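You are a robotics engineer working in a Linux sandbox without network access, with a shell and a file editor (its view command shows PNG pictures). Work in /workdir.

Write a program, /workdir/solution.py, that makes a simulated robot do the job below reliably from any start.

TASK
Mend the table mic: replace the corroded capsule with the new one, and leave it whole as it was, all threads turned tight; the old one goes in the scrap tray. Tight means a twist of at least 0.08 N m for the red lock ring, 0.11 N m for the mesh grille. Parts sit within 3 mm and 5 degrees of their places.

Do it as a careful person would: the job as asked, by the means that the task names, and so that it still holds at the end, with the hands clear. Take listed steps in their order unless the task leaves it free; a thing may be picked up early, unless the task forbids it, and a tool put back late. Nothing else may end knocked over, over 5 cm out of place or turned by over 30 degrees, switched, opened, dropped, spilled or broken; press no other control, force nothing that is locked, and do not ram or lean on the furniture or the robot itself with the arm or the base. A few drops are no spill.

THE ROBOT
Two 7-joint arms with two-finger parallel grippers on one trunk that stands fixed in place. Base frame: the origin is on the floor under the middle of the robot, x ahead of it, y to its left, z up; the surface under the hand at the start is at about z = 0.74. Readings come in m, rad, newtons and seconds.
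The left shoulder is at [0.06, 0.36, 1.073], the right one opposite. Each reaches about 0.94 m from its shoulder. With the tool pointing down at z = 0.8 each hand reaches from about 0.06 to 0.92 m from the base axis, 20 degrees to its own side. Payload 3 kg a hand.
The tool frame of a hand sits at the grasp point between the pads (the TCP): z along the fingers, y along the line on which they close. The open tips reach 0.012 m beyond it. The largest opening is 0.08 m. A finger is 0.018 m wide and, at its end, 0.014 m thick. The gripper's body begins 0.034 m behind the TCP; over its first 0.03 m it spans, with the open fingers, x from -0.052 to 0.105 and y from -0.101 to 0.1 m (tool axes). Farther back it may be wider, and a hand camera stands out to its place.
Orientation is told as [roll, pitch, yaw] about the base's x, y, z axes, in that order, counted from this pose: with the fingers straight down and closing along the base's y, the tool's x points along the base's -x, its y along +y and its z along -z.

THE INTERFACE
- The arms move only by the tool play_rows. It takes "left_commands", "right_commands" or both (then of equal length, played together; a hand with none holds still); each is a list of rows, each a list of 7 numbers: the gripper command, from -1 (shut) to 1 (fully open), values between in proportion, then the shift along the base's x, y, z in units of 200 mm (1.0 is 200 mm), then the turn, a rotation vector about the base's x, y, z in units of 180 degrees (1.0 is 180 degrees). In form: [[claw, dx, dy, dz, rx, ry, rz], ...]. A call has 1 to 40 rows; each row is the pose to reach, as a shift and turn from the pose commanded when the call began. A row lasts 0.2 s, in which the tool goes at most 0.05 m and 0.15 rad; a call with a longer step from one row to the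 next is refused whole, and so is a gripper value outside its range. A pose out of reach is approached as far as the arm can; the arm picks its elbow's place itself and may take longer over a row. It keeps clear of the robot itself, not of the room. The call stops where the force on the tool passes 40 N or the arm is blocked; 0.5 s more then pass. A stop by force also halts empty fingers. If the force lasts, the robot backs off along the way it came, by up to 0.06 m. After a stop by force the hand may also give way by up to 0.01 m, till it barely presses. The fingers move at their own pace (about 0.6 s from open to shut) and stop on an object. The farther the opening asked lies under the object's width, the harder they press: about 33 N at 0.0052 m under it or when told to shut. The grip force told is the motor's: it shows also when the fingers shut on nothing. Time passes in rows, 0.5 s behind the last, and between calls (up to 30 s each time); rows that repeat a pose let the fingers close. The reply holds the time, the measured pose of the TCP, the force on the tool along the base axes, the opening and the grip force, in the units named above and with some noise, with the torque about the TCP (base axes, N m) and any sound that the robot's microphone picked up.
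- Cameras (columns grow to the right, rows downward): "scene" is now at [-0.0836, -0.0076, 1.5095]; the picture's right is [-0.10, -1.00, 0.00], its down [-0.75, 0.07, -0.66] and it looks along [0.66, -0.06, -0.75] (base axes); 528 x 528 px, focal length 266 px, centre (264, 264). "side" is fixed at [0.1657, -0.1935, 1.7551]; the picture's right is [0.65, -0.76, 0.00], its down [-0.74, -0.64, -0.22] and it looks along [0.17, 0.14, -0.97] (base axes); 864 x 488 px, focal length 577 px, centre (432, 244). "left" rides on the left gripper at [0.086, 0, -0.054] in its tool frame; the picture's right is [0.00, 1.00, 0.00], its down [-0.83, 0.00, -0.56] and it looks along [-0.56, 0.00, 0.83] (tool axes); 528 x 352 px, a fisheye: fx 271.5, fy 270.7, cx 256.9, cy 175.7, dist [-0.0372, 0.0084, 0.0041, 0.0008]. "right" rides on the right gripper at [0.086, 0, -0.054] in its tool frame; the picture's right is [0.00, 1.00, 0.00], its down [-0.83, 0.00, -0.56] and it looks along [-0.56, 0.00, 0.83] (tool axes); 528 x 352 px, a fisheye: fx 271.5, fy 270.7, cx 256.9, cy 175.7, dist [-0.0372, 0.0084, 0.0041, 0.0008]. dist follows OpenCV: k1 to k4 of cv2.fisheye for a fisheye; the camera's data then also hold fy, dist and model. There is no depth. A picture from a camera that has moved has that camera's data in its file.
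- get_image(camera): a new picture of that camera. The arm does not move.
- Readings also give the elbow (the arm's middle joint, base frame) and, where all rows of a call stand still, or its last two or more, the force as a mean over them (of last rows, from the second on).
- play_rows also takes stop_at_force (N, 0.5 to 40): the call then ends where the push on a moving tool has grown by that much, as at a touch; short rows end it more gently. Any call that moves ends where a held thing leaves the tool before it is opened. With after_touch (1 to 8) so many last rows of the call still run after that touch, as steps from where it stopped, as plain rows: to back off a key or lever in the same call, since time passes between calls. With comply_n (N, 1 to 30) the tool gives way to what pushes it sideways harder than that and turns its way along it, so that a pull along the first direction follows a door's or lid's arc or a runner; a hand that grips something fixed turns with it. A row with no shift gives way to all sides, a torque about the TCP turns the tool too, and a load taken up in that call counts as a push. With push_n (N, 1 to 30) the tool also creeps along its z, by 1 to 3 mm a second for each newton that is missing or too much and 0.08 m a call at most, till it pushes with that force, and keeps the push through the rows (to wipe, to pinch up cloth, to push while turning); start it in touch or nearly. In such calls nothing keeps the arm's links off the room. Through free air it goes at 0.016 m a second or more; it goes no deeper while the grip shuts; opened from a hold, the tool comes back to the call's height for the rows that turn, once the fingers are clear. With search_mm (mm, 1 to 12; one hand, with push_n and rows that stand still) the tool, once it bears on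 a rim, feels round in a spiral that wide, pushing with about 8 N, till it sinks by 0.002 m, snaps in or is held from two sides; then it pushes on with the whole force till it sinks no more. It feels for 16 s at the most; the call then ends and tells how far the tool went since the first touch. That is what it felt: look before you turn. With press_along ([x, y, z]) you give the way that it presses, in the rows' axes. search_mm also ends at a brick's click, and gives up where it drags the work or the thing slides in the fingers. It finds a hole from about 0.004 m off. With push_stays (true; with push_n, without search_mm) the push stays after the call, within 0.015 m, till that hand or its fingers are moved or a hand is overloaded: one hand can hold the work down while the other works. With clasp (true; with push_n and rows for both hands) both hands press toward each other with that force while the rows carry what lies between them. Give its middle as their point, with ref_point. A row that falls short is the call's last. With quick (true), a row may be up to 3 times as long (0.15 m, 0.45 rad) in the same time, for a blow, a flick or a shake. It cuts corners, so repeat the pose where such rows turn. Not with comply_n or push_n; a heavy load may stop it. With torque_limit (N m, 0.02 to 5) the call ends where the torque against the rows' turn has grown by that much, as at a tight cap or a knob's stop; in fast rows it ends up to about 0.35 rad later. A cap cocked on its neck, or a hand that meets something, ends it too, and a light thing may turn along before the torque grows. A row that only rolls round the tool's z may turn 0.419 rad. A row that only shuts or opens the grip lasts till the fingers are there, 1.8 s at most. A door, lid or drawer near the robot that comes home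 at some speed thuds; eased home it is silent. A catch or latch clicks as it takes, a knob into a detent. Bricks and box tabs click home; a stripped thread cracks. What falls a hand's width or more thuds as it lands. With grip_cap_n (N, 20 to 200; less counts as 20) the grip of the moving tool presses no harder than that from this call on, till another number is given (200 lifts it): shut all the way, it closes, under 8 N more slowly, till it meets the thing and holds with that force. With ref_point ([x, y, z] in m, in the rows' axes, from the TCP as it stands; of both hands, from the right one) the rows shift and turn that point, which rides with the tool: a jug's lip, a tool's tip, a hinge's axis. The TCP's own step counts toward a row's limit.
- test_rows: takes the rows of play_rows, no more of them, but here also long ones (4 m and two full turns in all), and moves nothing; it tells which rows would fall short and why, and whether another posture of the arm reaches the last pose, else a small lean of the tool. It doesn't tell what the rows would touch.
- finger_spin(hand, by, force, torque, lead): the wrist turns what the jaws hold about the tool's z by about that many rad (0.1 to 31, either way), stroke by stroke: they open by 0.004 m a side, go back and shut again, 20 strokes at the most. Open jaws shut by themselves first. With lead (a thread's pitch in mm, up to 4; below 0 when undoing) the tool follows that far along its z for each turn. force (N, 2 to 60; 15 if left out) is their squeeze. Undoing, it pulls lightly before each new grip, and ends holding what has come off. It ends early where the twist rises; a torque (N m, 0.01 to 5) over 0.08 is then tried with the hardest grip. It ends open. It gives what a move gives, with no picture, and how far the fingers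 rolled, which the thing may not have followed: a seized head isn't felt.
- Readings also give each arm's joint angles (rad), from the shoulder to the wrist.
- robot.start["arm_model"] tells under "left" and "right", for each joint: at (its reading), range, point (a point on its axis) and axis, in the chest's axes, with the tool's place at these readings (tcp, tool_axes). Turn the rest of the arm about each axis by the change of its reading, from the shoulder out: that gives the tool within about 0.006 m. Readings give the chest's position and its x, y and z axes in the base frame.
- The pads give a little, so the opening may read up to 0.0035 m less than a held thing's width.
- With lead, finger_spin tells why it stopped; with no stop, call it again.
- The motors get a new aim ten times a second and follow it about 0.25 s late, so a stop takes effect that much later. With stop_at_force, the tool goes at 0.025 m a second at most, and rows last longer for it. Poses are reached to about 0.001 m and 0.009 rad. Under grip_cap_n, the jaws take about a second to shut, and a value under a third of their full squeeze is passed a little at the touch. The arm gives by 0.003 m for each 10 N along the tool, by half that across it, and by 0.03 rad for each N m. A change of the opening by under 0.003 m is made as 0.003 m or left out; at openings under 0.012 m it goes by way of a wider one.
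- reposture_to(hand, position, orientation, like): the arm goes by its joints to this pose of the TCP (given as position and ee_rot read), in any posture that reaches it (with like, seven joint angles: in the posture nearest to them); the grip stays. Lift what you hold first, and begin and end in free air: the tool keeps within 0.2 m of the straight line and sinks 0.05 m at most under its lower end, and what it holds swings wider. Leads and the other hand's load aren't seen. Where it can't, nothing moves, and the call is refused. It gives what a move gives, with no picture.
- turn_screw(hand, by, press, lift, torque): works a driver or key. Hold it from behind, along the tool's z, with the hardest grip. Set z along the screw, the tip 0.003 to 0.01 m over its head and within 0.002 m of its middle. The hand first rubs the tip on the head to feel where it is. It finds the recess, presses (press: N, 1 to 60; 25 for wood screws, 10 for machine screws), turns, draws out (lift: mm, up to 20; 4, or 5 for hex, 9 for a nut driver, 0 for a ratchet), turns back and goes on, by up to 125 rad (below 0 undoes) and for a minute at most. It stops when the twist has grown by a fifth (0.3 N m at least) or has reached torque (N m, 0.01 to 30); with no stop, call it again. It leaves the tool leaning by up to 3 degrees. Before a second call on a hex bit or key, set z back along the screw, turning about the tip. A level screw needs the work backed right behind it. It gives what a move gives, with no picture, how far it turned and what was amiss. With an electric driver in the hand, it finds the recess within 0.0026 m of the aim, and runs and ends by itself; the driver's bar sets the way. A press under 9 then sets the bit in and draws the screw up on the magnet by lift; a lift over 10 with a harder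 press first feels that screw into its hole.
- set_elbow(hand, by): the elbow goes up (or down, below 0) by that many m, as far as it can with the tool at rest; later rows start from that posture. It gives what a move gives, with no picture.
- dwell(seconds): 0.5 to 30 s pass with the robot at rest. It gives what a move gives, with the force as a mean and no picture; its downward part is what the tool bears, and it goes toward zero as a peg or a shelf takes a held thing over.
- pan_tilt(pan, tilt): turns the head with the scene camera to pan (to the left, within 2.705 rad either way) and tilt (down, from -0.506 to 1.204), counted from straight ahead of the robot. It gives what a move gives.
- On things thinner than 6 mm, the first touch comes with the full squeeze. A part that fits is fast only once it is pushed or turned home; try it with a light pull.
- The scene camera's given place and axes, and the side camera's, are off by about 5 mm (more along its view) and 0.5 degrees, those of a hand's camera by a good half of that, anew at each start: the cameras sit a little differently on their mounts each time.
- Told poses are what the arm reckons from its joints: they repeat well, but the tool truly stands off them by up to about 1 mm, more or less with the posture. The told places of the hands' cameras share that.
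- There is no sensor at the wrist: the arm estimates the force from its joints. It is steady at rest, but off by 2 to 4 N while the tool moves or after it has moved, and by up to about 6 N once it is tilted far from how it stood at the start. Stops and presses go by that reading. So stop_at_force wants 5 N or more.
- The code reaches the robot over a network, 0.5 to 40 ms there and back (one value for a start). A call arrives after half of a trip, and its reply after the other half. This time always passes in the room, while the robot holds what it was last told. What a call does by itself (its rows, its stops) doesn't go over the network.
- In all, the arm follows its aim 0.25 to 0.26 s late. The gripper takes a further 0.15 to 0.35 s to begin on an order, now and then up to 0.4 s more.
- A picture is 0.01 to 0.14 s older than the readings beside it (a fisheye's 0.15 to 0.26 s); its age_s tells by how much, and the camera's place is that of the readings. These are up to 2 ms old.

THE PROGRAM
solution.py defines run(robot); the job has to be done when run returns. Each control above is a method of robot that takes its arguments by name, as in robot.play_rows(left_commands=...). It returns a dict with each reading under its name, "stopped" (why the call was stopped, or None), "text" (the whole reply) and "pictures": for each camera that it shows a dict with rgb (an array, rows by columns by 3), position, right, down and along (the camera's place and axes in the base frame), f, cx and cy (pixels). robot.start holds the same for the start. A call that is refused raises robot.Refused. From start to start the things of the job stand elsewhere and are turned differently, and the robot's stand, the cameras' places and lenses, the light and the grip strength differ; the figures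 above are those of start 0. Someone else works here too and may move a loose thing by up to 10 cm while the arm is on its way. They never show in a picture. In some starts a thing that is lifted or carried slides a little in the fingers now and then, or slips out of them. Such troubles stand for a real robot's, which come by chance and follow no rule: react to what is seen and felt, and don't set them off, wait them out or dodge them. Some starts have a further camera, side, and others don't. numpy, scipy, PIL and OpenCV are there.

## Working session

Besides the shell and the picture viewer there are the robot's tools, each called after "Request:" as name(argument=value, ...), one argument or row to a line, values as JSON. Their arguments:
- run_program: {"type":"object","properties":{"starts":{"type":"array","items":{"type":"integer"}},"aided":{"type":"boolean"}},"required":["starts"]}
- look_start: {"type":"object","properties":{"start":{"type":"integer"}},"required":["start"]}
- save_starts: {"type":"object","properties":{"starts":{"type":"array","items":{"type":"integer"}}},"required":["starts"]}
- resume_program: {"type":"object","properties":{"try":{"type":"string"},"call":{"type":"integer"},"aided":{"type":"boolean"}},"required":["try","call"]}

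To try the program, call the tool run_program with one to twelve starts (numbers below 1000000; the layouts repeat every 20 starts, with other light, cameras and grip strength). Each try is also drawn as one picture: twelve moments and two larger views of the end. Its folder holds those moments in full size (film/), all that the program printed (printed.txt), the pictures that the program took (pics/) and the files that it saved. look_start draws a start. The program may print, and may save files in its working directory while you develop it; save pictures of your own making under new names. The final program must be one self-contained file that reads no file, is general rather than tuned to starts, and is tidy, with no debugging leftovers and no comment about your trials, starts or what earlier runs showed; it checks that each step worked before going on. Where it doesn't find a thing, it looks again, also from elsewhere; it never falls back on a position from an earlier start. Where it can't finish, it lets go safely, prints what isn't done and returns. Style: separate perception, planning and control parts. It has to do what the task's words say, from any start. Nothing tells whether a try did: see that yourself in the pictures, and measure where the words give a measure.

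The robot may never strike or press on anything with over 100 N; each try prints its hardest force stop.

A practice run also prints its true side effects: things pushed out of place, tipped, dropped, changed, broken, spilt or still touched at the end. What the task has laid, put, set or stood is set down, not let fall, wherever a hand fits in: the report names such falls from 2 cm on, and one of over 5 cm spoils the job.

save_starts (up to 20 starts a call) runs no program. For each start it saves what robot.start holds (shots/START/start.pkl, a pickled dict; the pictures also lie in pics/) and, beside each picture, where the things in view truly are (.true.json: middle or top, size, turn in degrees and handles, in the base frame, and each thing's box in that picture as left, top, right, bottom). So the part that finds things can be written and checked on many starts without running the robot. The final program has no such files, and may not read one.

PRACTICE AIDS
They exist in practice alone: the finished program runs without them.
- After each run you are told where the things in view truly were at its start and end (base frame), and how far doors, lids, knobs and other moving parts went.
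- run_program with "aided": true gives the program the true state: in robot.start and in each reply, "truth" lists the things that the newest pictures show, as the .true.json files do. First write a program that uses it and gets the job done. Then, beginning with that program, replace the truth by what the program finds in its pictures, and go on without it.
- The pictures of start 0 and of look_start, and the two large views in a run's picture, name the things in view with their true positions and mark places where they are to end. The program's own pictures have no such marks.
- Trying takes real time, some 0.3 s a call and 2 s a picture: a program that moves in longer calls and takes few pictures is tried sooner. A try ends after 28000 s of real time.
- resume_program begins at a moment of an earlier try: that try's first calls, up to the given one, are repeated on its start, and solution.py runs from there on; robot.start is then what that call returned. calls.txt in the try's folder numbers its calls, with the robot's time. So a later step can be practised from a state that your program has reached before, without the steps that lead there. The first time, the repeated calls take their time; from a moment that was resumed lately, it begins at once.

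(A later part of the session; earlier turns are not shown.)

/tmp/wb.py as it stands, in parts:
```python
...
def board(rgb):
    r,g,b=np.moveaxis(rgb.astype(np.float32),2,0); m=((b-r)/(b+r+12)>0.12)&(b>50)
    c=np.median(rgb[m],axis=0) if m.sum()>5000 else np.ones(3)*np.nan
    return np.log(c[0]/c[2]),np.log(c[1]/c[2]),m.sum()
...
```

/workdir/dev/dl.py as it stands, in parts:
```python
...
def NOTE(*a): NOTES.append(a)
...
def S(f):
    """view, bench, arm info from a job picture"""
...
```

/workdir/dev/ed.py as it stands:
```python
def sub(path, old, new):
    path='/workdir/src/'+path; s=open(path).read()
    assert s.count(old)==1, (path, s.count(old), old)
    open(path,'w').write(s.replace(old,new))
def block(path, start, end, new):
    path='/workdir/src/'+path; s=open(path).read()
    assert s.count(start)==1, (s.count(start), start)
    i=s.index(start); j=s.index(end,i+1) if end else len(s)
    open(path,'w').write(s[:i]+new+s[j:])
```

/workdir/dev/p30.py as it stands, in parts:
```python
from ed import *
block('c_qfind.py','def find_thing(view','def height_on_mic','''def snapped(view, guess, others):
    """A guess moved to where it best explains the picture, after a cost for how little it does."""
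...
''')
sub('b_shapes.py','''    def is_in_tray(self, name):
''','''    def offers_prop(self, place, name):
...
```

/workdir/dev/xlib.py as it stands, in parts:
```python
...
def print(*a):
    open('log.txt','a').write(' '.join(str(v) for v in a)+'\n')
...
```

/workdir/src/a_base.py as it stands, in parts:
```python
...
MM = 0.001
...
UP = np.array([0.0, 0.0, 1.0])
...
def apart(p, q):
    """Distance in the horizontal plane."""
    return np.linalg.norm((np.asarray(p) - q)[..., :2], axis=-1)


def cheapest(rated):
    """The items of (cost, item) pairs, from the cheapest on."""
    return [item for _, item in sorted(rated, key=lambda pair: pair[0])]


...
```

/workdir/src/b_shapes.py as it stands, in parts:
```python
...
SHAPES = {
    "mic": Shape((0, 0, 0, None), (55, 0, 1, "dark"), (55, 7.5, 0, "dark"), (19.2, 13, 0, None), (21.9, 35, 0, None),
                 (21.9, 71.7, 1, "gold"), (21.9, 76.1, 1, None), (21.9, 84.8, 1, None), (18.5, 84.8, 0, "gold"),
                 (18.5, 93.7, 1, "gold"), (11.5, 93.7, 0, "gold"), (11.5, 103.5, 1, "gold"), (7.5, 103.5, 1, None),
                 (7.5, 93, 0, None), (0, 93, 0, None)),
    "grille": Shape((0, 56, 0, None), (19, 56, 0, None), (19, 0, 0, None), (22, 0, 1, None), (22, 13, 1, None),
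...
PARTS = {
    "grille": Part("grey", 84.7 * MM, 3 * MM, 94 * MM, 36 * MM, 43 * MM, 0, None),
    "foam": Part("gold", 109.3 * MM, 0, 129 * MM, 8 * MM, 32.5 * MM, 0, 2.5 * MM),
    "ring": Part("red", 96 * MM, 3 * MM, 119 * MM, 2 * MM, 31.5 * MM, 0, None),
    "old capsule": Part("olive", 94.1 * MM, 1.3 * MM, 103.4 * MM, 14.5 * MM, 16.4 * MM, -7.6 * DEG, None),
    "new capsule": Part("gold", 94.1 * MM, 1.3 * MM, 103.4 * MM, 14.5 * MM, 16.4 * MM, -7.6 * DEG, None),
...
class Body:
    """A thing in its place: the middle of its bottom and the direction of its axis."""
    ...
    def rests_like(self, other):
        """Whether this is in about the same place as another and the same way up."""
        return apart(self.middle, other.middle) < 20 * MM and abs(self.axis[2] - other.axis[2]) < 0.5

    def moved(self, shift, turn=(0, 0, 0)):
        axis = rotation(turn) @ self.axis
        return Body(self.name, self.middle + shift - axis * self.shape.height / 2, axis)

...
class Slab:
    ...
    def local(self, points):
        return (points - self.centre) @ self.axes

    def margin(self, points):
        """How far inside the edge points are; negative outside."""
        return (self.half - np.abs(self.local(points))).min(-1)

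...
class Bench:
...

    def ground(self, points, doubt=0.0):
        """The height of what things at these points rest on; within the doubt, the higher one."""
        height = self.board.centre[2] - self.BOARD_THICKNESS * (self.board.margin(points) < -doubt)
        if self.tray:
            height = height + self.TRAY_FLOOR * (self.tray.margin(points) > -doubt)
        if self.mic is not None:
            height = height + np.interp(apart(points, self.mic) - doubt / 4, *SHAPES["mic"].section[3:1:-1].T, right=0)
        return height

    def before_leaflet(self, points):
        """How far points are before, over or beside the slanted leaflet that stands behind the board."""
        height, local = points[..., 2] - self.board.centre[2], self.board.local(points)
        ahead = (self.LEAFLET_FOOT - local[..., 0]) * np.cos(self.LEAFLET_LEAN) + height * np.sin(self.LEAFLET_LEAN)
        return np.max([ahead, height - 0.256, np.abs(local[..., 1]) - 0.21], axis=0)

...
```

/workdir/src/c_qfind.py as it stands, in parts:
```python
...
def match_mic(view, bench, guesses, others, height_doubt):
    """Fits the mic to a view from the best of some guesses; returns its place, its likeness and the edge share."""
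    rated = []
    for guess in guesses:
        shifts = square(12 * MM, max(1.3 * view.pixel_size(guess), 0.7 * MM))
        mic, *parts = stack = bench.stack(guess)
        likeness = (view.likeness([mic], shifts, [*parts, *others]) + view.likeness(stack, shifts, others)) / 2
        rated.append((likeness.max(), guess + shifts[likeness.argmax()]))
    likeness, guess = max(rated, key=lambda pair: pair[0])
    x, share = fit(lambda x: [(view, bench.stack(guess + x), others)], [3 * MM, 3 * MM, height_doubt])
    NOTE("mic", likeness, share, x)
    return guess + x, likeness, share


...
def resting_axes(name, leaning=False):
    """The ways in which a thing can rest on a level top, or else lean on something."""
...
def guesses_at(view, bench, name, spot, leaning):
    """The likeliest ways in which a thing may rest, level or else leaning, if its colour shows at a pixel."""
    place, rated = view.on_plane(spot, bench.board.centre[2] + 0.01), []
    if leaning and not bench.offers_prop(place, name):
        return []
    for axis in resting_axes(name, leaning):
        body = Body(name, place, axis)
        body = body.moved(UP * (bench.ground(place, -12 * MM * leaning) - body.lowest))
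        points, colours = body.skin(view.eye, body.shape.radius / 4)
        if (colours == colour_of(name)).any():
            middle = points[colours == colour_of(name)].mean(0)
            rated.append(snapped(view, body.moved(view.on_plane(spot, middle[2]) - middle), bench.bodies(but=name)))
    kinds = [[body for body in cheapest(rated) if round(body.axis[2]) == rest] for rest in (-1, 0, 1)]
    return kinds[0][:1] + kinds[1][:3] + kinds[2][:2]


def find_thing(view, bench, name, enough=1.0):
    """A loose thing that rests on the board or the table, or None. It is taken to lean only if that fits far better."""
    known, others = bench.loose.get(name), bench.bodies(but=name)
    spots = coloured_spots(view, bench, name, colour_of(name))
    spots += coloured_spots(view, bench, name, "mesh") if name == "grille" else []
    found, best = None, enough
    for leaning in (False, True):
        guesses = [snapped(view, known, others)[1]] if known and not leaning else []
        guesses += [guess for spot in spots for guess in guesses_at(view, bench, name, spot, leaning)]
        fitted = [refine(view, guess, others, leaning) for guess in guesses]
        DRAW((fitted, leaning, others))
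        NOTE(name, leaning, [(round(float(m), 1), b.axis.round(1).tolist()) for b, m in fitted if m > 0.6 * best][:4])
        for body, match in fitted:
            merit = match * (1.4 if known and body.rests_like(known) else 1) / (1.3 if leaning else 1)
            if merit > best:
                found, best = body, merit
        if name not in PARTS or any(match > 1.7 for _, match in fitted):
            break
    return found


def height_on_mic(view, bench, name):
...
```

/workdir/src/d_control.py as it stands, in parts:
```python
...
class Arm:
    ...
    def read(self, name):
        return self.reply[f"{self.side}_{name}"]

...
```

```bash
cd /workdir/dev; cat > p31.py <<'E'
from ed import *
block('b_shapes.py','    def ground(self, points','    def before_leaflet','''    def floor(self, points, doubt=0.0):
        """The height of the table, the board or the tray at some points; within the doubt, the higher one."""
        height = self.board.centre[2] - self.BOARD_THICKNESS * (self.board.margin(points) < -doubt)
        return height + (self.TRAY_FLOOR * (self.tray.margin(points) > -doubt) if self.tray else 0)

    def ground(self, points, doubt=0.0):
        """The height of what things at some points rest on: the floor, or the mic's foot."""
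        height = self.floor(points, doubt)
        if self.mic is not None:
            height = height + np.interp(apart(points, self.mic) - doubt / 4, *SHAPES["mic"].section[3:1:-1].T, right=0)
        return height

''')
sub('c_qfind.py','''        return []
    for axis in resting_axes(name, leaning):
        body = Body(name, place, axis)
        body = body.moved(UP * (bench.ground(place, -12 * MM * leaning) - body.lowest))
''','''        return []
    ground = bench.floor(place, -12 * MM) if leaning else bench.ground(place)
    for axis in resting_axes(name, leaning):
        body = Body(name, place, axis)
        body = body.moved(UP * (ground - body.lowest))
''')
sub('c_qfind.py','''    found, best = None, enough
''','''    rated = []
''')
sub('c_qfind.py','''        NOTE(name, leaning, [(round(float(m), 1), b.axis.round(1).tolist()) for b, m in fitted if m > 0.6 * best][:4])
        for body, match in fitted:
            merit = match * (1.4 if known and body.rests_like(known) else 1) / (1.3 if leaning else 1)
            if merit > best:
                found, best = body, merit
''','''        NOTE(name, leaning, [(round(float(m), 1), b.axis.round(1).tolist()) for b, m in sorted(fitted, key=lambda f: -f[1])][:2])
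        for body, match in fitted:
            merit = match * (1.4 if known and body.rests_like(known) else 1)
            if merit > enough:
                rated.append(((1.3 if leaning else 1) / merit, body))
''')
sub('c_qfind.py','''            break
    return found
''','''            break
    return next(iter(cheapest(rated)), None)
''')
E
python3 p31.py; python3 t15.py | grep "^300[456]"
cat > t18.py <<'E'
"""find_thing on ordinary pictures, without and with the known place"""
import sys,os
import dl
from dl import *
if len(sys.argv)>1:
    src=''.join(open(f'/workdir/{sys.argv[1]}/'+f).read() for f in sorted(os.listdir('/workdir/'+sys.argv[1])) if f[1]=='_' and f[0]<'y' and f.endswith('.py'))
    exec(compile(src,'sol','exec'),dl.__dict__)
import time
TN={'ring':'red lock','old capsule':'corroded','new capsule':'new caps','foam':'foam','grille':'grille'}
def one(f):
    v,B=dl.S(f[len('/workdir/runs/'):-4]); out=[]
    if B.mic is None or B.tray is None or v.load: return out
    for name in PARTS:
        t=[t for t in v.truth or [] if TN[name] in t['name'] and 'tilt' in t]
        if name not in B.loose and name not in B.mounted: continue
        known=B.loose.pop(name,None); t0=time.process_time()
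        for mode,enough in (('search',0.7),('known',1.0)):
            if mode=='known':
                if not known: continue
                B.loose[name]=known
            b=dl.find_thing(v,B,name,enough)
            if b is None: r='none'
            elif name in B.mounted: r='false'
            else:
                c=np.array(t[0]['centre']) if t else known.middle
                r='false' if apart(b.middle,c)>0.025 else 'tilt' if t and abs(np.degrees(np.arccos(b.axis[2]))-t[0]['tilt'])>8 else 'ok'
            out.append((mode,name,r,f[len('/workdir/runs/'):],time.process_time()-t0, b and (B.board.local(b.middle).round(2).tolist(), round(float(np.linalg.norm(b.middle-v.eye)),2))))
    return out
if __name__=='__main__':
    fs=[f for r in sorted(glob.glob('/workdir/runs/04[12]_start*')) for f in sorted(glob.glob(r+'/x0*.pkl'))[7::4] if 'scene' not in f]
    from multiprocessing import Pool
    from collections import Counter
    with Pool(2) as p: R=sum(p.map(one,fs,4),[])
    pickle.dump(R,open(f'/tmp/t18_{len(sys.argv)}.pkl','wb'))
    for mode in ('search','known'):
        for name in PARTS: print(mode,name,dict(sorted(Counter(r[2] for r in R if r[:2]==(mode,name)).items())))
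    print('cpu',np.mean([r[4] for r in R]))
E
(timeout 560 python3 t18.py src_bak7)
```

```text
3004 x053 d0.14 tilt  32 [0.2 1.7] [-1, 1, 1] t32 2.2s
3004 x054 d0.23 tilt  32 [1.9] [-2, 1, -7] t0 0.4s
3004 x055 d0.23 tilt  32 [1.5 1.6] [-2, 2, -7] t0 1.0s
3004 x056 d0.23 tilt  32 [1.4 1.7] [-3, 0, -7] t0 1.0s
3004 x057 d0.14 tilt  32 [0.3 1.7] [-1, 0, 1] t32 2.3s
3004 x058 d0.23 tilt  32 [1.9] [-2, 1, -7] t0 0.4s
3004 x059 d0.23 tilt  32 [1.5 1.9] [-2, 2, -7] t0 0.9s
3004 x060 d0.23 tilt  32 [1.5 1.5] [-3, 0, -7] t0 0.9s
3005 x031 d0.29 tilt  69 [0.5 0.9] [2, 0, 0] t67 1.4s
3005 x032 d0.29 tilt  69 [0.5 0.8] [1, 0, 0] t63 1.1s
3005 x034 d0.29 tilt  69 [0.6 0.9] [0, 0, 0] t61 1.4s
3005 x055 d0.21 tilt  69 [0.5 0.8] [0, 0, 0] t57 1.6s
3005 x056 d0.22 tilt  69 [0.4 0.7]  0.8s
3005 x057 d0.21 tilt  69 [0.4 0.8] [1, -1, -1] t73 1.5s
3005 x059 d0.21 tilt  69 [0.5 0.9] [0, 0, 1] t57 1.6s
3006 x028 d0.21 tilt 108 [0.9 1.3] [0, -2, 0] t107 1.5s
3006 x029 d0.21 tilt 108 [1. 1.] [-2, -4, -2] t98 1.1s
3006 x030 d0.18 tilt 108 [0.9 1.7] [-1, -2, 1] t107 1.2s
3006 x031 d0.29 tilt 108 [1.3 1.3] [0, -1, -2] t98 1.5s
3006 x032 d0.22 tilt 108 [1.2 1.3] [-1, -1, -2] t98 1.1s
3006 x033 d0.15 tilt 108 [1. 1.] [-5, 4, 6] t98 1.8s
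3006 x034 d0.14 tilt 108 [0.9 1.4] [-1, 2, 1] t108 1.6s
3006 x035 d0.21 tilt 108 [1.3 1.1] [-1, -1, -2] t98 1.1s
search grille {'false': 17, 'none': 99, 'ok': 67, 'tilt': 11}
search foam {'none': 140, 'ok': 49, 'tilt': 1}
search ring {'none': 166, 'ok': 30, 'tilt': 1}
search old capsule {'false': 27, 'none': 147, 'ok': 33, 'tilt': 1}
search new capsule {'none': 149, 'ok': 41}
known grille {'false': 2, 'none': 41, 'ok': 82, 'tilt': 1}
known foam {'none': 44, 'ok': 50}
known ring {'none': 25, 'ok': 31}
known old capsule {'false': 5, 'none': 102, 'ok': 39}
known new capsule {'none': 32, 'ok': 43}
cpu 0.4003523727608397
```

```bash
cd /workdir/dev; timeout 575 python3 t18.py
```

```text
(no output)
```

```bash
cd /workdir; cat dev/t18.py; ls dev | head -100; wc -l src/*
```

```text
"""find_thing on ordinary pictures, without and with the known place"""
import sys,os
import dl
from dl import *
if len(sys.argv)>1:
    src=''.join(open(f'/workdir/{sys.argv[1]}/'+f).read() for f in sorted(os.listdir('/workdir/'+sys.argv[1])) if f[1]=='_' and f[0]<'y' and f.endswith('.py'))
    exec(compile(src,'sol','exec'),dl.__dict__)
import time
TN={'ring':'red lock','old capsule':'corroded','new capsule':'new caps','foam':'foam','grille':'grille'}
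def one(f):
    v,B=dl.S(f[len('/workdir/runs/'):-4]); out=[]
    if B.mic is None or B.tray is None or v.load: return out
    for name in PARTS:
        t=[t for t in v.truth or [] if TN[name] in t['name'] and 'tilt' in t]
        if name not in B.loose and name not in B.mounted: continue
        known=B.loose.pop(name,None); t0=time.process_time()
        for mode,enough in (('search',0.7),('known',1.0)):
            if mode=='known':
                if not known: continue
                B.loose[name]=known
            b=dl.find_thing(v,B,name,enough)
            if b is None: r='none'
            elif name in B.mounted: r='false'
            else:
                c=np.array(t[0]['centre']) if t else known.middle
                r='false' if apart(b.middle,c)>0.025 else 'tilt' if t and abs(np.degrees(np.arccos(b.axis[2]))-t[0]['tilt'])>8 else 'ok'
            out.append((mode,name,r,f[len('/workdir/runs/'):],time.process_time()-t0, b and (B.board.local(b.middle).round(2).tolist(), round(float(np.linalg.norm(b.middle-v.eye)),2))))
    return out
if __name__=='__main__':
    fs=[f for r in sorted(glob.glob('/workdir/runs/04[12]_start*')) for f in sorted(glob.glob(r+'/x0*.pkl'))[7::4] if 'scene' not in f]
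    from multiprocessing import Pool
    from collections import Counter
    with Pool(2) as p: R=sum(p.map(one,fs,4),[])
    pickle.dump(R,open(f'/tmp/t18_{len(sys.argv)}.pkl','wb'))
    for mode in ('search','known'):
        for name in PARTS: print(mode,name,dict(sorted(Counter(r[2] for r in R if r[:2]==(mode,name)).items())))
    print('cpu',np.mean([r[4] for r in R]))
cal_100_left.npy
cal_100_right.npy
cal_101_left.npy
cal_101_right.npy
cal_103_left.npy
cal_103_right.npy
cal_107_left.npy
cal_107_right.npy
cal_114_left.npy
cal_114_right.npy
cam2.npy
cand.py
cov.py
cov_after.txt
cov_before.txt
dl.py
ds.py
e1.py
e10.py
e11.py
e2.py
e3.py
e4.py
e5.py
e6.py
e7.py
e8.py
e9.py
ed.py
final_v1.py
fit0.py
fit1.py
fm.py
inh.py
inject.py
inject2.py
l2.sh
l3.sh
lay.py
lg.sh
mate.py
mont.py
onm.py
p11.py
p12.py
p13.py
p14.py
p15.py
p16.py
p17.py
p18.py
p19.py
p20.py
p21.py
p22.py
p23.py
p24.py
p25.py
p26.py
p27.py
p28.py
p29.py
p30.py
p31.py
pl.py
prof.py
res1.py
res2.py
res3.py
res4.py
res5.py
sheet.py
t1.py
t10.py
t11.py
t12.py
t13.py
t14.py
t15.py
t16.py
t17.py
t18.py
t2.py
t3.py
t4.py
t5.py
t6.py
t7.py
t8.py
t9.py
tq.sh
v.sh
xlib.py
   133 src/a_base.py
   353 src/b_shapes.py
   194 src/c_percept.py
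   320 src/c_qfind.py
   300 src/c_rplan.py
    22 src/collect1.py
   207 src/d_control.py
   667 src/e_job.py
    90 src/z_dev.py
  2286 total
```

```bash
cd /workdir; cat src/c_percept.py
```

```text
# ======================================================================================
# Perception
# ======================================================================================

def ramp(x, low, high):
    return np.clip((x - low) / (high - low), 0, 1)


def sample(image, pixels):
    """Bilinear look-up of an image at an array of pixels."""
    grid = pixels.reshape(-1, pixels.shape[-2], 2).astype(np.float32)
    values = cv2.remap(image, grid, None, cv2.INTER_LINEAR, borderMode=cv2.BORDER_REPLICATE)
    return values.reshape(pixels.shape[:-1] + image.shape[2:])


def colour_cast(rgb):
    """A hand camera's tint, from the white gripper at the foot of a picture that was taken well above the table."""
    height, width = rgb.shape[:2]
    white = np.median(rgb[-height // 25:, width // 4:-width // 4], axis=(0, 1)) + 5
    return np.clip(white / white.mean(), 0.8, 1.25)


class Photo:
    """What is read from a picture's pixels alone: how well they match each colour, and edges."""

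    def __init__(self, rgb):
        rgb = rgb.astype(np.float32)
        height, width = rgb.shape[:2]
        self.size = np.array([width, height])
        rgb *= 90 / max(np.median(rgb[height // 8:-height // 3, width // 5:-width // 5]), 10)
        self.image = cv2.GaussianBlur(rgb, (0, 0), 0.7)
        soft = cv2.GaussianBlur(rgb, (0, 0), 1.1)
        dx, dy = cv2.Sobel(soft, -1, 1, 0) / 8, cv2.Sobel(soft, -1, 0, 1) / 8
        self.tensor = np.dstack([(dx * dx).sum(2), (dx * dy).sum(2), (dy * dy).sum(2)])
        r, g, b = np.moveaxis(soft, 2, 0)
        warm, red, light = (r - b) / (r + b + 12), (r - g) / (r + g + 12), (r + g + b) / 3
        plain = ramp(warm, -0.19, -0.11) * ramp(warm, 0.2, 0.1)
        yellow = ramp(red, 0.3, 0.2)
        speckle = cv2.blur(np.abs(rgb.mean(2) - cv2.medianBlur(rgb.mean(2), 5)), (3, 3))
        grain = cv2.medianBlur(np.minimum(16 * speckle, 255).astype(np.uint8), 11)
        self.colours = {
            "blue": ramp(warm, -0.09, -0.17),
            "gold": ramp(warm, 0.22, 0.42) * yellow * ramp(light, 25, 40),
            "wood": ramp(warm, 0.05, 0.15) * ramp(warm, 0.5, 0.38) * yellow * ramp(light, 55, 80),
            "olive": ramp(warm, 0.02, 0.08) * ramp(warm, 0.4, 0.27) * yellow * ramp(light, 145, 115),
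            "red": ramp(red, 0.08, 0.2) * ramp(g - b, 0.5 * (r - g), 0.3 * (r - g) - 1e-3),
            "dark": ramp(warm, -0.22, -0.12) * ramp(warm, 0.3, 0.18) * ramp(light, 100, 65),
            "grey": plain * ramp(light, 35, 55),
            "mesh": plain * ramp(grain / (np.median(grain) + 2), 1.4, 2.6),
        }

    def edge_strength(self, pixels, normals):
        """0 to 1: how clearly an edge runs across the normal at each pixel."""
        xx, xy, yy = np.moveaxis(sample(self.tensor, pixels), -1, 0)
        across = np.maximum(xx * normals[..., 0] ** 2 + 2 * xy * normals[..., 0] * normals[..., 1]
                            + yy * normals[..., 1] ** 2, 0)
        return np.sqrt(across) / (np.sqrt(across) + 6) * (across / (xx + yy + 1e-3)) ** 2

    def nearest_edges(self, pixels, normals, reach):
        """For each pixel, the offset along its normal of the best edge within reach, and a weight."""
        step = 0.25
        offsets = np.arange(-reach - 1, reach + 1.01, step)
        line = pixels[:, None] + normals[:, None] * offsets[:, None]
        along = (normals[:, ::-1] * [-1, 1])[:, None]
        profile = sum(sample(self.image, line + k * along) for k in (-1.3, 0, 1.3)) / 3
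        slope = np.linalg.norm(profile[:, 4:] - profile[:, :-4], axis=2)
        offsets, inner = offsets[3:-3], slope[:, 1:-1]
        merit = inner * (inner >= slope[:, 2:]) * (inner >= slope[:, :-2]) * np.exp(-0.5 * (offsets / reach) ** 2)
        rows, best = np.arange(len(pixels)), merit.argmax(1)
        level_ = 0.75 * inner[rows, best][:, None]
        crest = np.maximum(inner - level_, 0) * (np.abs(offsets - offsets[best][:, None]) <= 1)
        found = (crest * offsets).sum(1) / (crest.sum(1) + 1e-9)
        return found, ramp(inner[rows, best], 2, 12) * (merit[rows, best] > 0)


class View:
    """A picture with its camera's place, and the hands that may stand in the way."""

    def __init__(self, picture, hands=(), error=np.zeros(6), photo=None):
        self.picture, self.hands, self.error = picture, hands, error
        self.photo = photo or Photo(picture["rgb"])
        told = Rotation.from_matrix(np.array([picture[k] for k in ("right", "down", "along")]).T).as_matrix()
        self.eye = picture["position"] + told @ error[:3]
        self.axes = told @ rotation(error[3:])
        self.focal = np.array([picture["f"], picture.get("fy", picture["f"])])
        self.centre = np.array([picture["cx"], picture["cy"]])
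        self.height_doubt = 0.5 * MM if error.any() else 5 * MM

    def corrected(self, by):
        return View(self.picture, self.hands, self.error + by, self.photo)

    def _image_radius(self, angle):
        if self.picture.get("model") != "fisheye":
            return np.tan(np.minimum(angle, 1.5))
        return angle * np.polyval([*self.picture["dist"][::-1], 1], angle ** 2)

    def project(self, points):
        local = (points - self.eye) @ self.axes
        off_axis = np.hypot(local[..., 0], local[..., 1]) + 1e-12
        scale = self._image_radius(np.arctan2(off_axis, local[..., 2])) / off_axis
        return self.centre + self.focal * local[..., :2] * scale[..., None]

    def on_plane(self, pixels, z):
        """Where the rays of pixels meet the level plane at height z."""
        flat = (pixels - self.centre) / self.focal
        angles = np.linspace(0, 1.45, 400)
        angle = np.interp(np.linalg.norm(flat, axis=-1, keepdims=True), self._image_radius(angles), angles)
        rays = np.concatenate([unit(flat) * np.sin(angle), np.cos(angle)], -1) @ self.axes.T
        return self.eye + rays * (z - self.eye[2]) / np.minimum(rays[..., 2:], -1e-3)

    def pixel_size(self, point):
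        return np.linalg.norm(point - self.eye) / self.focal[0]

    def shows(self, points, bodies=()):
        pixels = self.project(points)
        seen = ((pixels > 4) & (pixels < self.photo.size - 5)).all(-1)
        for blocker in (*self.hands, *bodies):
            seen[seen] = ~blocker.hides(points[seen], self.eye)
        return seen

    def outline(self, body, bodies, spacing=3.0):
        """The visible outline of a body: its points, and its normals in the picture."""
        points, tangents = body.outline(self.eye, spacing * self.pixel_size(body.middle))
        seen = self.shows(points, bodies)
        points, tangents = points[seen], tangents[seen]
        along = unit(self.project(points + 1e-5 * tangents) - self.project(points))
        return points, along[:, ::-1] * [1, -1]

    def spill(self, body, colour):
        """How much of a colour there is just outside a body's silhouette, but for its faint glow on dark ground."""
        hull = cv2.convexHull(np.round(self.project(body.cloud())).astype(np.int32))
        outside = cv2.fillConvexPoly(np.ones(self.photo.size[::-1], np.uint8), hull, 0)
        band = np.abs(cv2.distanceTransform(outside, cv2.DIST_L2, 3) - 3.5) < 1.5
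        light = self.photo.image.sum(2)
        bright = ramp(light[band] / (light[outside == 0].sum() + 1) * (outside == 0).sum(), 0.25, 0.5)
        return self.photo.colours[colour][band] @ bright / (band.sum() + 1)

    def likeness(self, bodies, shifts, others=()):
        """How well the bodies, moved together by each of the shifts, explain edges and colours."""
        edges, colours = [], []
        for body in bodies:
            points, normals = self.outline(body, [*bodies, *others], 4.0)
            if len(points):
                edges.append(self.photo.edge_strength(self.project(points + shifts[:, None]), normals))
            points, names = body.skin(self.eye, max(5 * self.pixel_size(body.middle), body.shape.radius / 5))
            seen = self.shows(points, [*bodies, *others])
            for name in set(names[seen]):
                pixels = self.project(points[seen & (names == name)] + shifts[:, None])
                colours.append(sample(self.photo.colours[name], pixels))
        if not colours or sum(e.shape[1] for e in edges) < 12:
            return np.zeros(len(shifts))
        return np.hstack(edges).mean(1) * (0.25 + 0.75 * np.hstack(colours).mean(1))


def fit(scene, sigma, reaches=(3, 2, 1.5, 1.5)):
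    """Adjusts parameters, 0 +- sigma at first, till the outlines of a scene lie on its pictures' edges.

    scene(x) lists (view, bodies to fit, other bodies in the way).
    Returns x and the share of the outlines that found an edge.
    """
    sigma = np.asarray(sigma, float)
    x = np.zeros(len(sigma))
    for reach in reaches:
        marks, weights = [], []
        for i, (view, bodies, others) in enumerate(scene(x)):
            for j, body in enumerate(bodies):
                points, normals = view.outline(body, [*bodies, *others])
                if len(points):
                    pixels = view.project(points)
                    offsets, weight = view.photo.nearest_edges(pixels, normals, reach)
                    marks.append((i, j, body.axis, points - body.base, normals, (pixels * normals).sum(1) + offsets))
                    weights.append(weight)
        if not marks:
            return x, 0.0

        def misfit(x):
            moved, gaps = scene(x), []
            for i, j, axis, points, normals, edge in marks:
                view, body = moved[i][0], moved[i][1][j]
                pixels = view.project(body.base + points @ swing(axis, body.axis).T)
                gaps.append((pixels * normals).sum(1) - edge)
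            return np.concatenate(gaps)

        gaps, weights = misfit(x), np.concatenate(weights)
        slopes = np.stack([(misfit(x + d) - gaps) / 1e-6 for d in 1e-6 * np.eye(len(x))], 1)
        change = np.zeros(len(x))
        for _ in range(6):
            trust = weights / (1 + ((gaps + slopes @ change) / (0.35 * reach)) ** 2) ** 2
            change = -np.linalg.solve(slopes.T @ (slopes * trust[:, None]) + np.diag(sigma ** -2),
                                      slopes.T @ (trust * gaps) + x / sigma ** 2)
        x = x + change
    return x, np.mean((weights > 0.2) & (np.abs(gaps + slopes @ change) < 0.8))
```

```bash
cd /workdir; cat src/c_qfind.py; nproc; (cd dev; nohup python3 t18.py > /tmp/t18_new.txt 2>&1 &) 
```

```text
def square(reach, step):
    """Level shifts on a square grid."""
    ticks = step * np.arange(-round(reach / step), round(reach / step) + 1)
    return np.array([(x, y, 0.0) for x in ticks for y in ticks])


def top_view(view, colour, centre, reach, cell):
    """A colour map laid onto the level plane through centre; returns it and its cells' places."""
    ticks = np.arange(-reach, reach, cell)
    places = centre + np.stack([*np.meshgrid(ticks, ticks), np.zeros((len(ticks),) * 2)], -1)
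    pixels = view.project(places)
    inside = ((pixels > 0) & (pixels < view.photo.size - 1)).all(-1)
    return sample(view.photo.colours[colour], pixels) * inside, places


def patches(mask, smallest):
    """The connected patches of a mask, largest first, as masks."""
    _, labels, stats, _ = cv2.connectedComponentsWithStats(mask.astype(np.uint8))
    areas = stats[1:, cv2.CC_STAT_AREA]
    return [labels == i + 1 for i in np.argsort(-areas)[:8] if areas[i] >= smallest]


def find_slabs(view, colour, centre, reach, cell):
    """The rectangles that coloured patches cover on a level plane, largest first."""
    share, places = top_view(view, colour, centre, reach, cell)
    mask = cv2.morphologyEx((share > 0.5).astype(np.uint8), cv2.MORPH_OPEN, np.ones((3, 3)))
    for patch in patches(mask, (0.04 / cell) ** 2):
        (x, y), size, angle = cv2.minAreaRect(places[patch][:, :2].astype(np.float32))
        heading = angle * DEG + (size[0] > size[1]) * np.pi / 2
        if patch.sum() * cell ** 2 > 0.55 * size[0] * size[1]:
            yield Slab([x, y, centre[2]], (heading + np.pi / 2) % np.pi - np.pi / 2, np.sort(size) / 2)


def find_board(view, height):
    slabs = find_slabs(view, "blue", np.array([0.55, 0.0, height]), 0.75, 3 * MM)
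    return next((slab for slab in slabs if 0.12 < slab.half[0] < 0.2 and 0.24 < slab.half[1] < 0.36), None)


def find_tray(view, bench):
    for slab in find_slabs(view, "red", bench.board.centre + UP * bench.TRAY_RIM * 0.7, 0.45, 1.5 * MM):
        surplus = slab.half - bench.TRAY_HALF
        if (surplus > -4 * MM).all() and (surplus < 10 * MM).all() and bench.board.margin(slab.centre) > -0.12:
            return Slab(slab.centre, slab.heading, bench.TRAY_HALF)
    return None


def match_mic(view, bench, guesses, others, height_doubt):
    """Fits the mic to a view from the best of some guesses; returns its place, its likeness and the edge share."""
    rated = []
    for guess in guesses:
        shifts = square(12 * MM, max(1.3 * view.pixel_size(guess), 0.7 * MM))
        mic, *parts = stack = bench.stack(guess)
        likeness = (view.likeness([mic], shifts, [*parts, *others]) + view.likeness(stack, shifts, others)) / 2
        rated.append((likeness.max(), guess + shifts[likeness.argmax()]))
    likeness, guess = max(rated, key=lambda pair: pair[0])
    x, share = fit(lambda x: [(view, bench.stack(guess + x), others)], [3 * MM, 3 * MM, height_doubt])
    NOTE("mic", likeness, share, x)
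    return guess + x, likeness, share


def find_mic(view, bench, others=()):
    """The middle of the mic's foot, a dark disc on the blue board, or None."""
    cell = 2.5 * MM
    dark, places = top_view(view, "dark", bench.board.centre, 0.42, cell)
    blue, _ = top_view(view, "blue", bench.board.centre, 0.42, cell)
    radius = np.hypot(*np.mgrid[-28:29, -28:29]) * cell
    disc, rim = (radius < 0.053) & (radius > 0.03), (radius > 0.058) & (radius < 0.07)
    merit = cv2.filter2D(dark, -1, disc / disc.sum()) * cv2.filter2D(blue, -1, rim / rim.sum())
    merit *= bench.board.margin(places) > -0.02
    guesses = [places.reshape(-1, 3)[merit.argmax()]]
    guesses += [] if bench.mic is None else [np.r_[bench.mic[:2], bench.board.centre[2]]]
    rises = (0,) if view.error.any() else np.arange(-15, 16, 5) * MM
    guesses = [view.on_plane(view.project(guess), guess[2] + rise) for guess in guesses for rise in rises]
    mic, likeness, share = match_mic(view, bench, guesses, others, view.height_doubt)
    expected = bench.mic is not None and apart(mic, bench.mic) < 4 * MM
    in_sight = max(view.shows(body.cloud()).mean() for body in bench.stack(mic)) > 0.3
    return mic if in_sight and likeness > 0.2 and share > (0.35 if expected else 0.45) else None


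def resting_axes(name, leaning=False):
    """The ways in which a thing can rest on a level top, or else lean on something."""
    if name not in PARTS:
        return [UP]
    slopes, step = (np.arange(-70, 71, 20) * DEG, 20 * DEG) if leaning else ([PARTS[name].slope], 12 * DEG)
    return [UP, -UP] + [level(heading) * np.cos(slope) + UP * np.sin(slope)
                        for slope in slopes for heading in np.arange(0, TURN, step / np.cos(slope))]


def coloured_spots(view, bench, name, colour):
    """Pixels in the middle of patches of a colour that no known thing accounts for."""
    mask = cv2.morphologyEx((view.photo.colours[colour] > 0.5).astype(np.uint8), cv2.MORPH_OPEN, np.ones((3, 3)))
    places = view.on_plane(np.stack([columns, rows], 1), bench.board.centre[2])
    keep = bench.board.margin(places) > {"grey": 0.004, "mesh": -0.07, "olive": -0.07}.get(colour, -0.25)
    keep &= (bench.before_leaflet(places) > -0.03) & (bench.board.local(places)[:, 0] > -bench.board.half[0] - 0.07)
    if bench.tray and colour == "red":
        keep &= bench.tray.margin(view.on_plane(np.stack([columns, rows], 1), bench.tray.centre[2])) < -0.008
    keep[keep] = view.shows(places[keep], [body for other, body in bench.loose.items() if other != name])
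    over_foot = view.on_plane(np.stack([columns, rows], 1), bench.board.centre[2] + 14 * MM)
    keep[keep] = view.shows(over_foot[keep], bench.stack())
    mask[rows[~keep], columns[~keep]] = 0
    spots = []
    for patch in patches(mask, 12):
        spot = np.argwhere(patch).mean(0)[::-1]
        area = patch.sum() * view.pixel_size(view.on_plane(spot, bench.board.centre[2])) ** 2
        size = area / (2 * SHAPES[name].radius * SHAPES[name].height)
        if 0.12 < size < 5:
            spots.append((abs(np.log(size)), spot))
    return cheapest(spots)[:3]


def refine(view, body, others, leaning):
    """Fits a resting thing closely to the picture; returns it and how well it matches, 1 for a clear match."""
    across = level(heading_of(body.axis) + np.pi / 2)
    turns = np.array([np.cross(body.axis, across) if leaning else UP, across])
    doubts = [1.5 * MM, 0.15, 0.15] if leaning else [view.height_doubt / 3, 0.15, 0.01]

    def moved(x):
        turned = body.moved(x[:3], x[3:] @ turns if leaning or not body.stands else np.zeros(3))
        return turned.moved(UP * (body.lowest + x[2] - turned.lowest))

    x, share = fit(lambda x: [(view, [moved(x)], others)], [3 * MM, 3 * MM, *doubts])
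    body, colour = moved(x), colour_of(body.name)
    match = share * view.likeness([body], np.zeros((1, 3)), others)[0] / CLEAR_MATCH[body.name]
    match *= 1 if colour == "grey" else 1 - 2 * view.spill(body, colour)
    return body, match * ramp(view.shows(body.cloud(), others).mean(), 0.4, 0.8)


def colour_of(name):
    return PARTS[name].colour if name in PARTS else "wood"


def snapped(view, guess, others):
    """A guess moved to where it best explains the picture, after a cost for how little it does."""
    radius = guess.shape.radius
    shifts = square(0.45 * radius, max(1.3 * view.pixel_size(guess.middle), radius / 18))
    likeness = view.likeness([guess], shifts, [other for other in others if apart(other.middle, guess.middle) < 0.2])
    return -likeness.max(), guess.moved(shifts[likeness.argmax()])


def guesses_at(view, bench, name, spot, leaning):
    """The likeliest ways in which a thing may rest, level or else leaning, if its colour shows at a pixel."""
    place, rated = view.on_plane(spot, bench.board.centre[2] + 0.01), []
    if leaning and not bench.offers_prop(place, name):
        return []
    ground = bench.floor(place, -12 * MM) if leaning else bench.ground(place)
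    for axis in resting_axes(name, leaning):
        body = Body(name, place, axis)
        body = body.moved(UP * (ground - body.lowest))
        points, colours = body.skin(view.eye, body.shape.radius / 4)
        if (colours == colour_of(name)).any():
            middle = points[colours == colour_of(name)].mean(0)
            rated.append(snapped(view, body.moved(view.on_plane(spot, middle[2]) - middle), bench.bodies(but=name)))
    kinds = [[body for body in cheapest(rated) if round(body.axis[2]) == rest] for rest in (-1, 0, 1)]
    return kinds[0][:1] + kinds[1][:3] + kinds[2][:2]


def find_thing(view, bench, name, enough=1.0):
    """A loose thing that rests on the board or the table, or None. It is taken to lean only if that fits far better."""
    known, others = bench.loose.get(name), bench.bodies(but=name)
    spots = coloured_spots(view, bench, name, colour_of(name))
    spots += coloured_spots(view, bench, name, "mesh") if name == "grille" else []
    rated = []
    for leaning in (False, True):
        guesses = [snapped(view, known, others)[1]] if known and not leaning else []
        guesses += [guess for spot in spots for guess in guesses_at(view, bench, name, spot, leaning)]
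        fitted = [refine(view, guess, others, leaning) for guess in guesses]
        DRAW((fitted, leaning, others))
        NOTE(name, leaning, [(round(float(m), 1), b.axis.round(1).tolist()) for b, m in sorted(fitted, key=lambda f: -f[1])][:2])
        for body, match in fitted:
            merit = match * (1.4 if known and body.rests_like(known) else 1)
            if merit > enough:
                rated.append(((1.3 if leaning else 1) / merit, body))
        if name not in PARTS or any(match > 1.7 for _, match in fitted):
            break
    return next(iter(cheapest(rated)), None)


def height_on_mic(view, bench, name):
    """How far over its seat a part sits that has slid squarely down onto the mic, or None if it has not."""
    others = [body for body in bench.stack() if body.name != name]
    rises = np.arange(-2, 22, 0.5) * MM
    rated = [(view.likeness([bench.seated(name, group.mean())], np.outer(group - group.mean(), UP), others), group)
             for group in np.array_split(rises, 4)]
    likeness, rise = max((row.max(), group[row.argmax()]) for row, group in rated)
    x, share = fit(lambda x: [(view, [bench.seated(name, rise).moved(x)], others)], [0.4 * MM, 0.4 * MM, 2 * MM])
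    NOTE("on mic", name, likeness, share, (rise + x[2]) * 1000, x * 1000)
    return rise + x[2] if likeness * share > 0.08 and not sticks(name, rise + x[2]) else None


def find_on_mic(view, bench, name):
    """A part that has fallen onto the mic, squarely or cocked, or None."""
    stack, seated = bench.stack(), bench.seated(name)
    sideways = np.outer(np.arange(-6, 7, 1.5) * MM, unit(np.cross(UP, seated.middle - view.eye)))
    shifts = (sideways[:, None] + np.outer(np.arange(-6, 6) * MM, UP)).reshape(-1, 3)
    tilts = [tilt for tilt in np.arange(12, 61, 12) * DEG if seated.shape.height / 2 * np.sin(tilt) < 16 * MM]
    turns = [np.zeros(3)] + [level(way) * tilt for tilt in tilts for way in np.arange(0, TURN, 0.25 / np.sin(tilt))]
    highest, rated = bench.top() - (10 * MM if name == "grille" else 0), []
    for rise, turn in itertools.product(np.arange(4 * MM, bench.hover_place()[2] - seated.base[2], 12 * MM), turns):
        body = seated.moved(UP * rise, turn)
        likeness = view.likeness([body], shifts, stack) * (body.lowest + shifts[:, 2] < highest)
        rated.append((-likeness.max(), body.moved(shifts[likeness.argmax()])))
    fitted = []
    for guess in cheapest(rated)[:4]:
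        sigma = [1.5 * MM] * 3 + [4 * DEG] * 3
        x, share = fit(lambda x, guess=guess: [(view, [guess.moved(x[:3], x[3:])], stack)], sigma)
        body = guess.moved(x[:3], x[3:])
        fitted.append((share * view.likeness([body], np.zeros((1, 3)), stack)[0] / CLEAR_MATCH[name], body))
    match, body = max(fitted, key=lambda pair: pair[0])
    NOTE("fallen on mic", name, match, (body.middle - seated.middle) * 1000, np.degrees(angle_between(body.axis, UP)))
    DRAW(body)
    return body if match > (1.6 if name == "grille" else 1) else None


def mic_is_lifted(view, bench, lift, held):
    """Whether the mic's foot has come up along with the hand."""
    rises = np.arange(-1 * MM, lift + 2 * MM, 1 * MM)
    shifts = np.vstack([square(1.5 * MM, 0.75 * MM) + UP * rise for rise in rises])
    likeness = view.likeness([Body("mic", bench.mic)], shifts, [held])
    NOTE("lifted", likeness.max(), shifts[likeness.argmax()] * 1000)
    return shifts[likeness.argmax(), 2] > lift / 2


def calibrate(views, mics, bench):
    """From views of the mic, finds how a hand camera sits off its told place, and where the mic is.

    Pictures tell little of height, so the board's is kept unless they clearly gainsay it.
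    Returns None if the views do not agree.
    """
    system = np.vstack([np.hstack([np.eye(3), -view.axes]) for view in views])
    first = np.linalg.lstsq(system, np.concatenate(mics), rcond=None)[0]
    mic, error = first[:3], np.r_[first[3:], 0, 0, 0]
    wobble = [0.15 * MM if abs(view.hands[0].pose.angles[1]) < 5 * DEG else 0.4 * MM for view in views]

    def scene(x):
        return [(view.corrected(error + x[:6] + np.r_[own, 0, 0, 0]), bench.stack(mic + x[6:9]), ())
                for view, own in zip(views, x[9:].reshape(-1, 3))]

    for height_doubt in (3 * MM, 0.01 * MM):
        sigma = [3 * MM] * 3 + [0.3 * DEG] * 3 + [3 * MM, 3 * MM, height_doubt] + list(np.repeat(wobble, 3))
        x, share = fit(scene, sigma, (3, 2, 2, 1.5, 1.5))
        error, mic = error + x[:6], mic + x[6:9]
        NOTE("calibration", error * 1000, mic, share, np.abs(x[9:]).max() * 1000)
        rise = UP * (bench.board.centre - mic)[2]
        if abs(rise[2]) > 10 * MM:
            break
        error, mic = error + np.r_[rise @ views[1].axes, 0, 0, 0], mic + rise
    return (error, mic) if share > 0.55 and np.abs(x[9:]).max() < 1.5 * MM else None


def find_in_hand(views, pinch, body, stack):
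    """Looks for a held part that may have slid and tipped between the pads.

    Returns it as the first view, the holding hand's, and the last view each place it, and its likeness.
    """
    ticks = np.arange(-15, 16) * 0.8 * MM
    rises = np.arange(12 * MM, -min(body.shape.height - PARTS[body.name].free, 22 * MM), -0.8 * MM)
    slides = ticks[:, None, None] * unit(np.cross(pinch, UP)) + rises[:, None] * UP
    shifts = (slides[..., None, :] + np.outer([-0.7, 0, 0.7], pinch) * MM).reshape(-1, 3)
    rated = []
    for tip in np.arange(-28, 29, 4) * DEG:
        tipped = body.moved(np.zeros(3), pinch * tip)
        maps = [view.likeness([tipped], shifts, stack).reshape(len(ticks), -1, 3).max(2) for view in views]
        likeness = np.sqrt(cv2.dilate(maps[0], np.ones((7, 5))) * maps[-1])
        likeness *= 1 - 6 * np.minimum(np.linalg.norm(slides, axis=-1), 12 * MM) - 0.2 * abs(tip)
        best = slides.reshape(-1, 3)[likeness.argmax()]
        near = maps[0] * (np.abs(slides - best)[..., 2] < 2 * MM) * (apart(slides, best) < 3 * MM)
        rated.append((tipped.moved(slides.reshape(-1, 3)[near.argmax()]), tipped.moved(best), likeness.max()))
    return max(rated, key=lambda entry: entry[2])


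def is_in_hand(view, pinch, body):
    """Whether the holding hand's view shows the foam between the pads."""
    likeness = find_in_hand([view], pinch, body, [])[-1]
    NOTE("in hand", likeness)
    return likeness > 0.45


def sight_mating(view, bench, mic, body, pinch, leeway):
    """Fits the mic and a held part to one view; returns the part's offset from the mic, its axis and the edge share."""
    frame = np.array([pinch, np.cross(UP, pinch), UP])

    def scene(x):
        part = body.moved(x[6:9] @ frame, x[9:] @ frame[:2])
        return [(view.corrected(np.r_[0, 0, 0, x[:3]]), [*bench.stack(mic + x[3:6]), part], ())]

    sigma = [0.15 * DEG] * 3 + [1.5 * MM] * 3 + [leeway * MM, 2 * MM, 2 * MM, 2 * DEG, leeway * DEG]
    x, share = fit(scene, sigma, (2.5, 2, 1.5, 1.5))
    DRAW(scene(x))
    bodies = scene(x)[0][1]
    return bodies[-1].base - bodies[0].base, bodies[-1].axis, share


def measure_mating(own, other, bench, pose, body):
    """Places a held part and the mic against each other, by the holding hand's view and another.

    A picture tells little of depth, so each view is trusted only across its line of sight.
    Returns the mic's place and the part, or None.
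    """
    mics = [None, find_mic(other, bench, [body])]
    if mics[1] is None:
        return None
    mics[0], _, share = match_mic(own, bench, [mics[1] + UP * rise * MM for rise in range(-3, 4)], [body], 1 * MM)
    if share < 0.35:
        return None
    across = np.array([unit(np.cross(UP, body.base - view.eye)) for view in (own, other)])
    shift = across[0] * ((mics[0] - mics[1]) @ across[0]) + UP * (bench.mic - mics[1])[2]
    other, mics[1] = other.corrected(np.r_[shift @ other.axes, 0, 0, 0]), mics[1] + shift
    pinch, leeway = pose.axes[:, 1], 0.01 if PARTS[body.name].squash else 1
    *parts, likeness = find_in_hand([own, other], pinch, body, bench.stack(mics[1]))
    offsets, axes, shares = map(np.array, zip(*[sight_mating(view, bench, mic, part, pinch, leeway)
                                                for view, mic, part in zip((own, other), mics, parts)]))
    NOTE("mating", likeness, shares, offsets.ravel() * 1000, (mics[0] - mics[1]) * 1000)
    if likeness < 0.15 or shares.mean() < 0.4:
        return None
    offset, axis = (np.r_[np.linalg.solve(across[:, :2], (across * seen).sum(1)), seen[1, 2]]
                    for seen in (offsets, axes))
    return mics[1], Body(body.name, mics[1] + offset, axis)


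2
```

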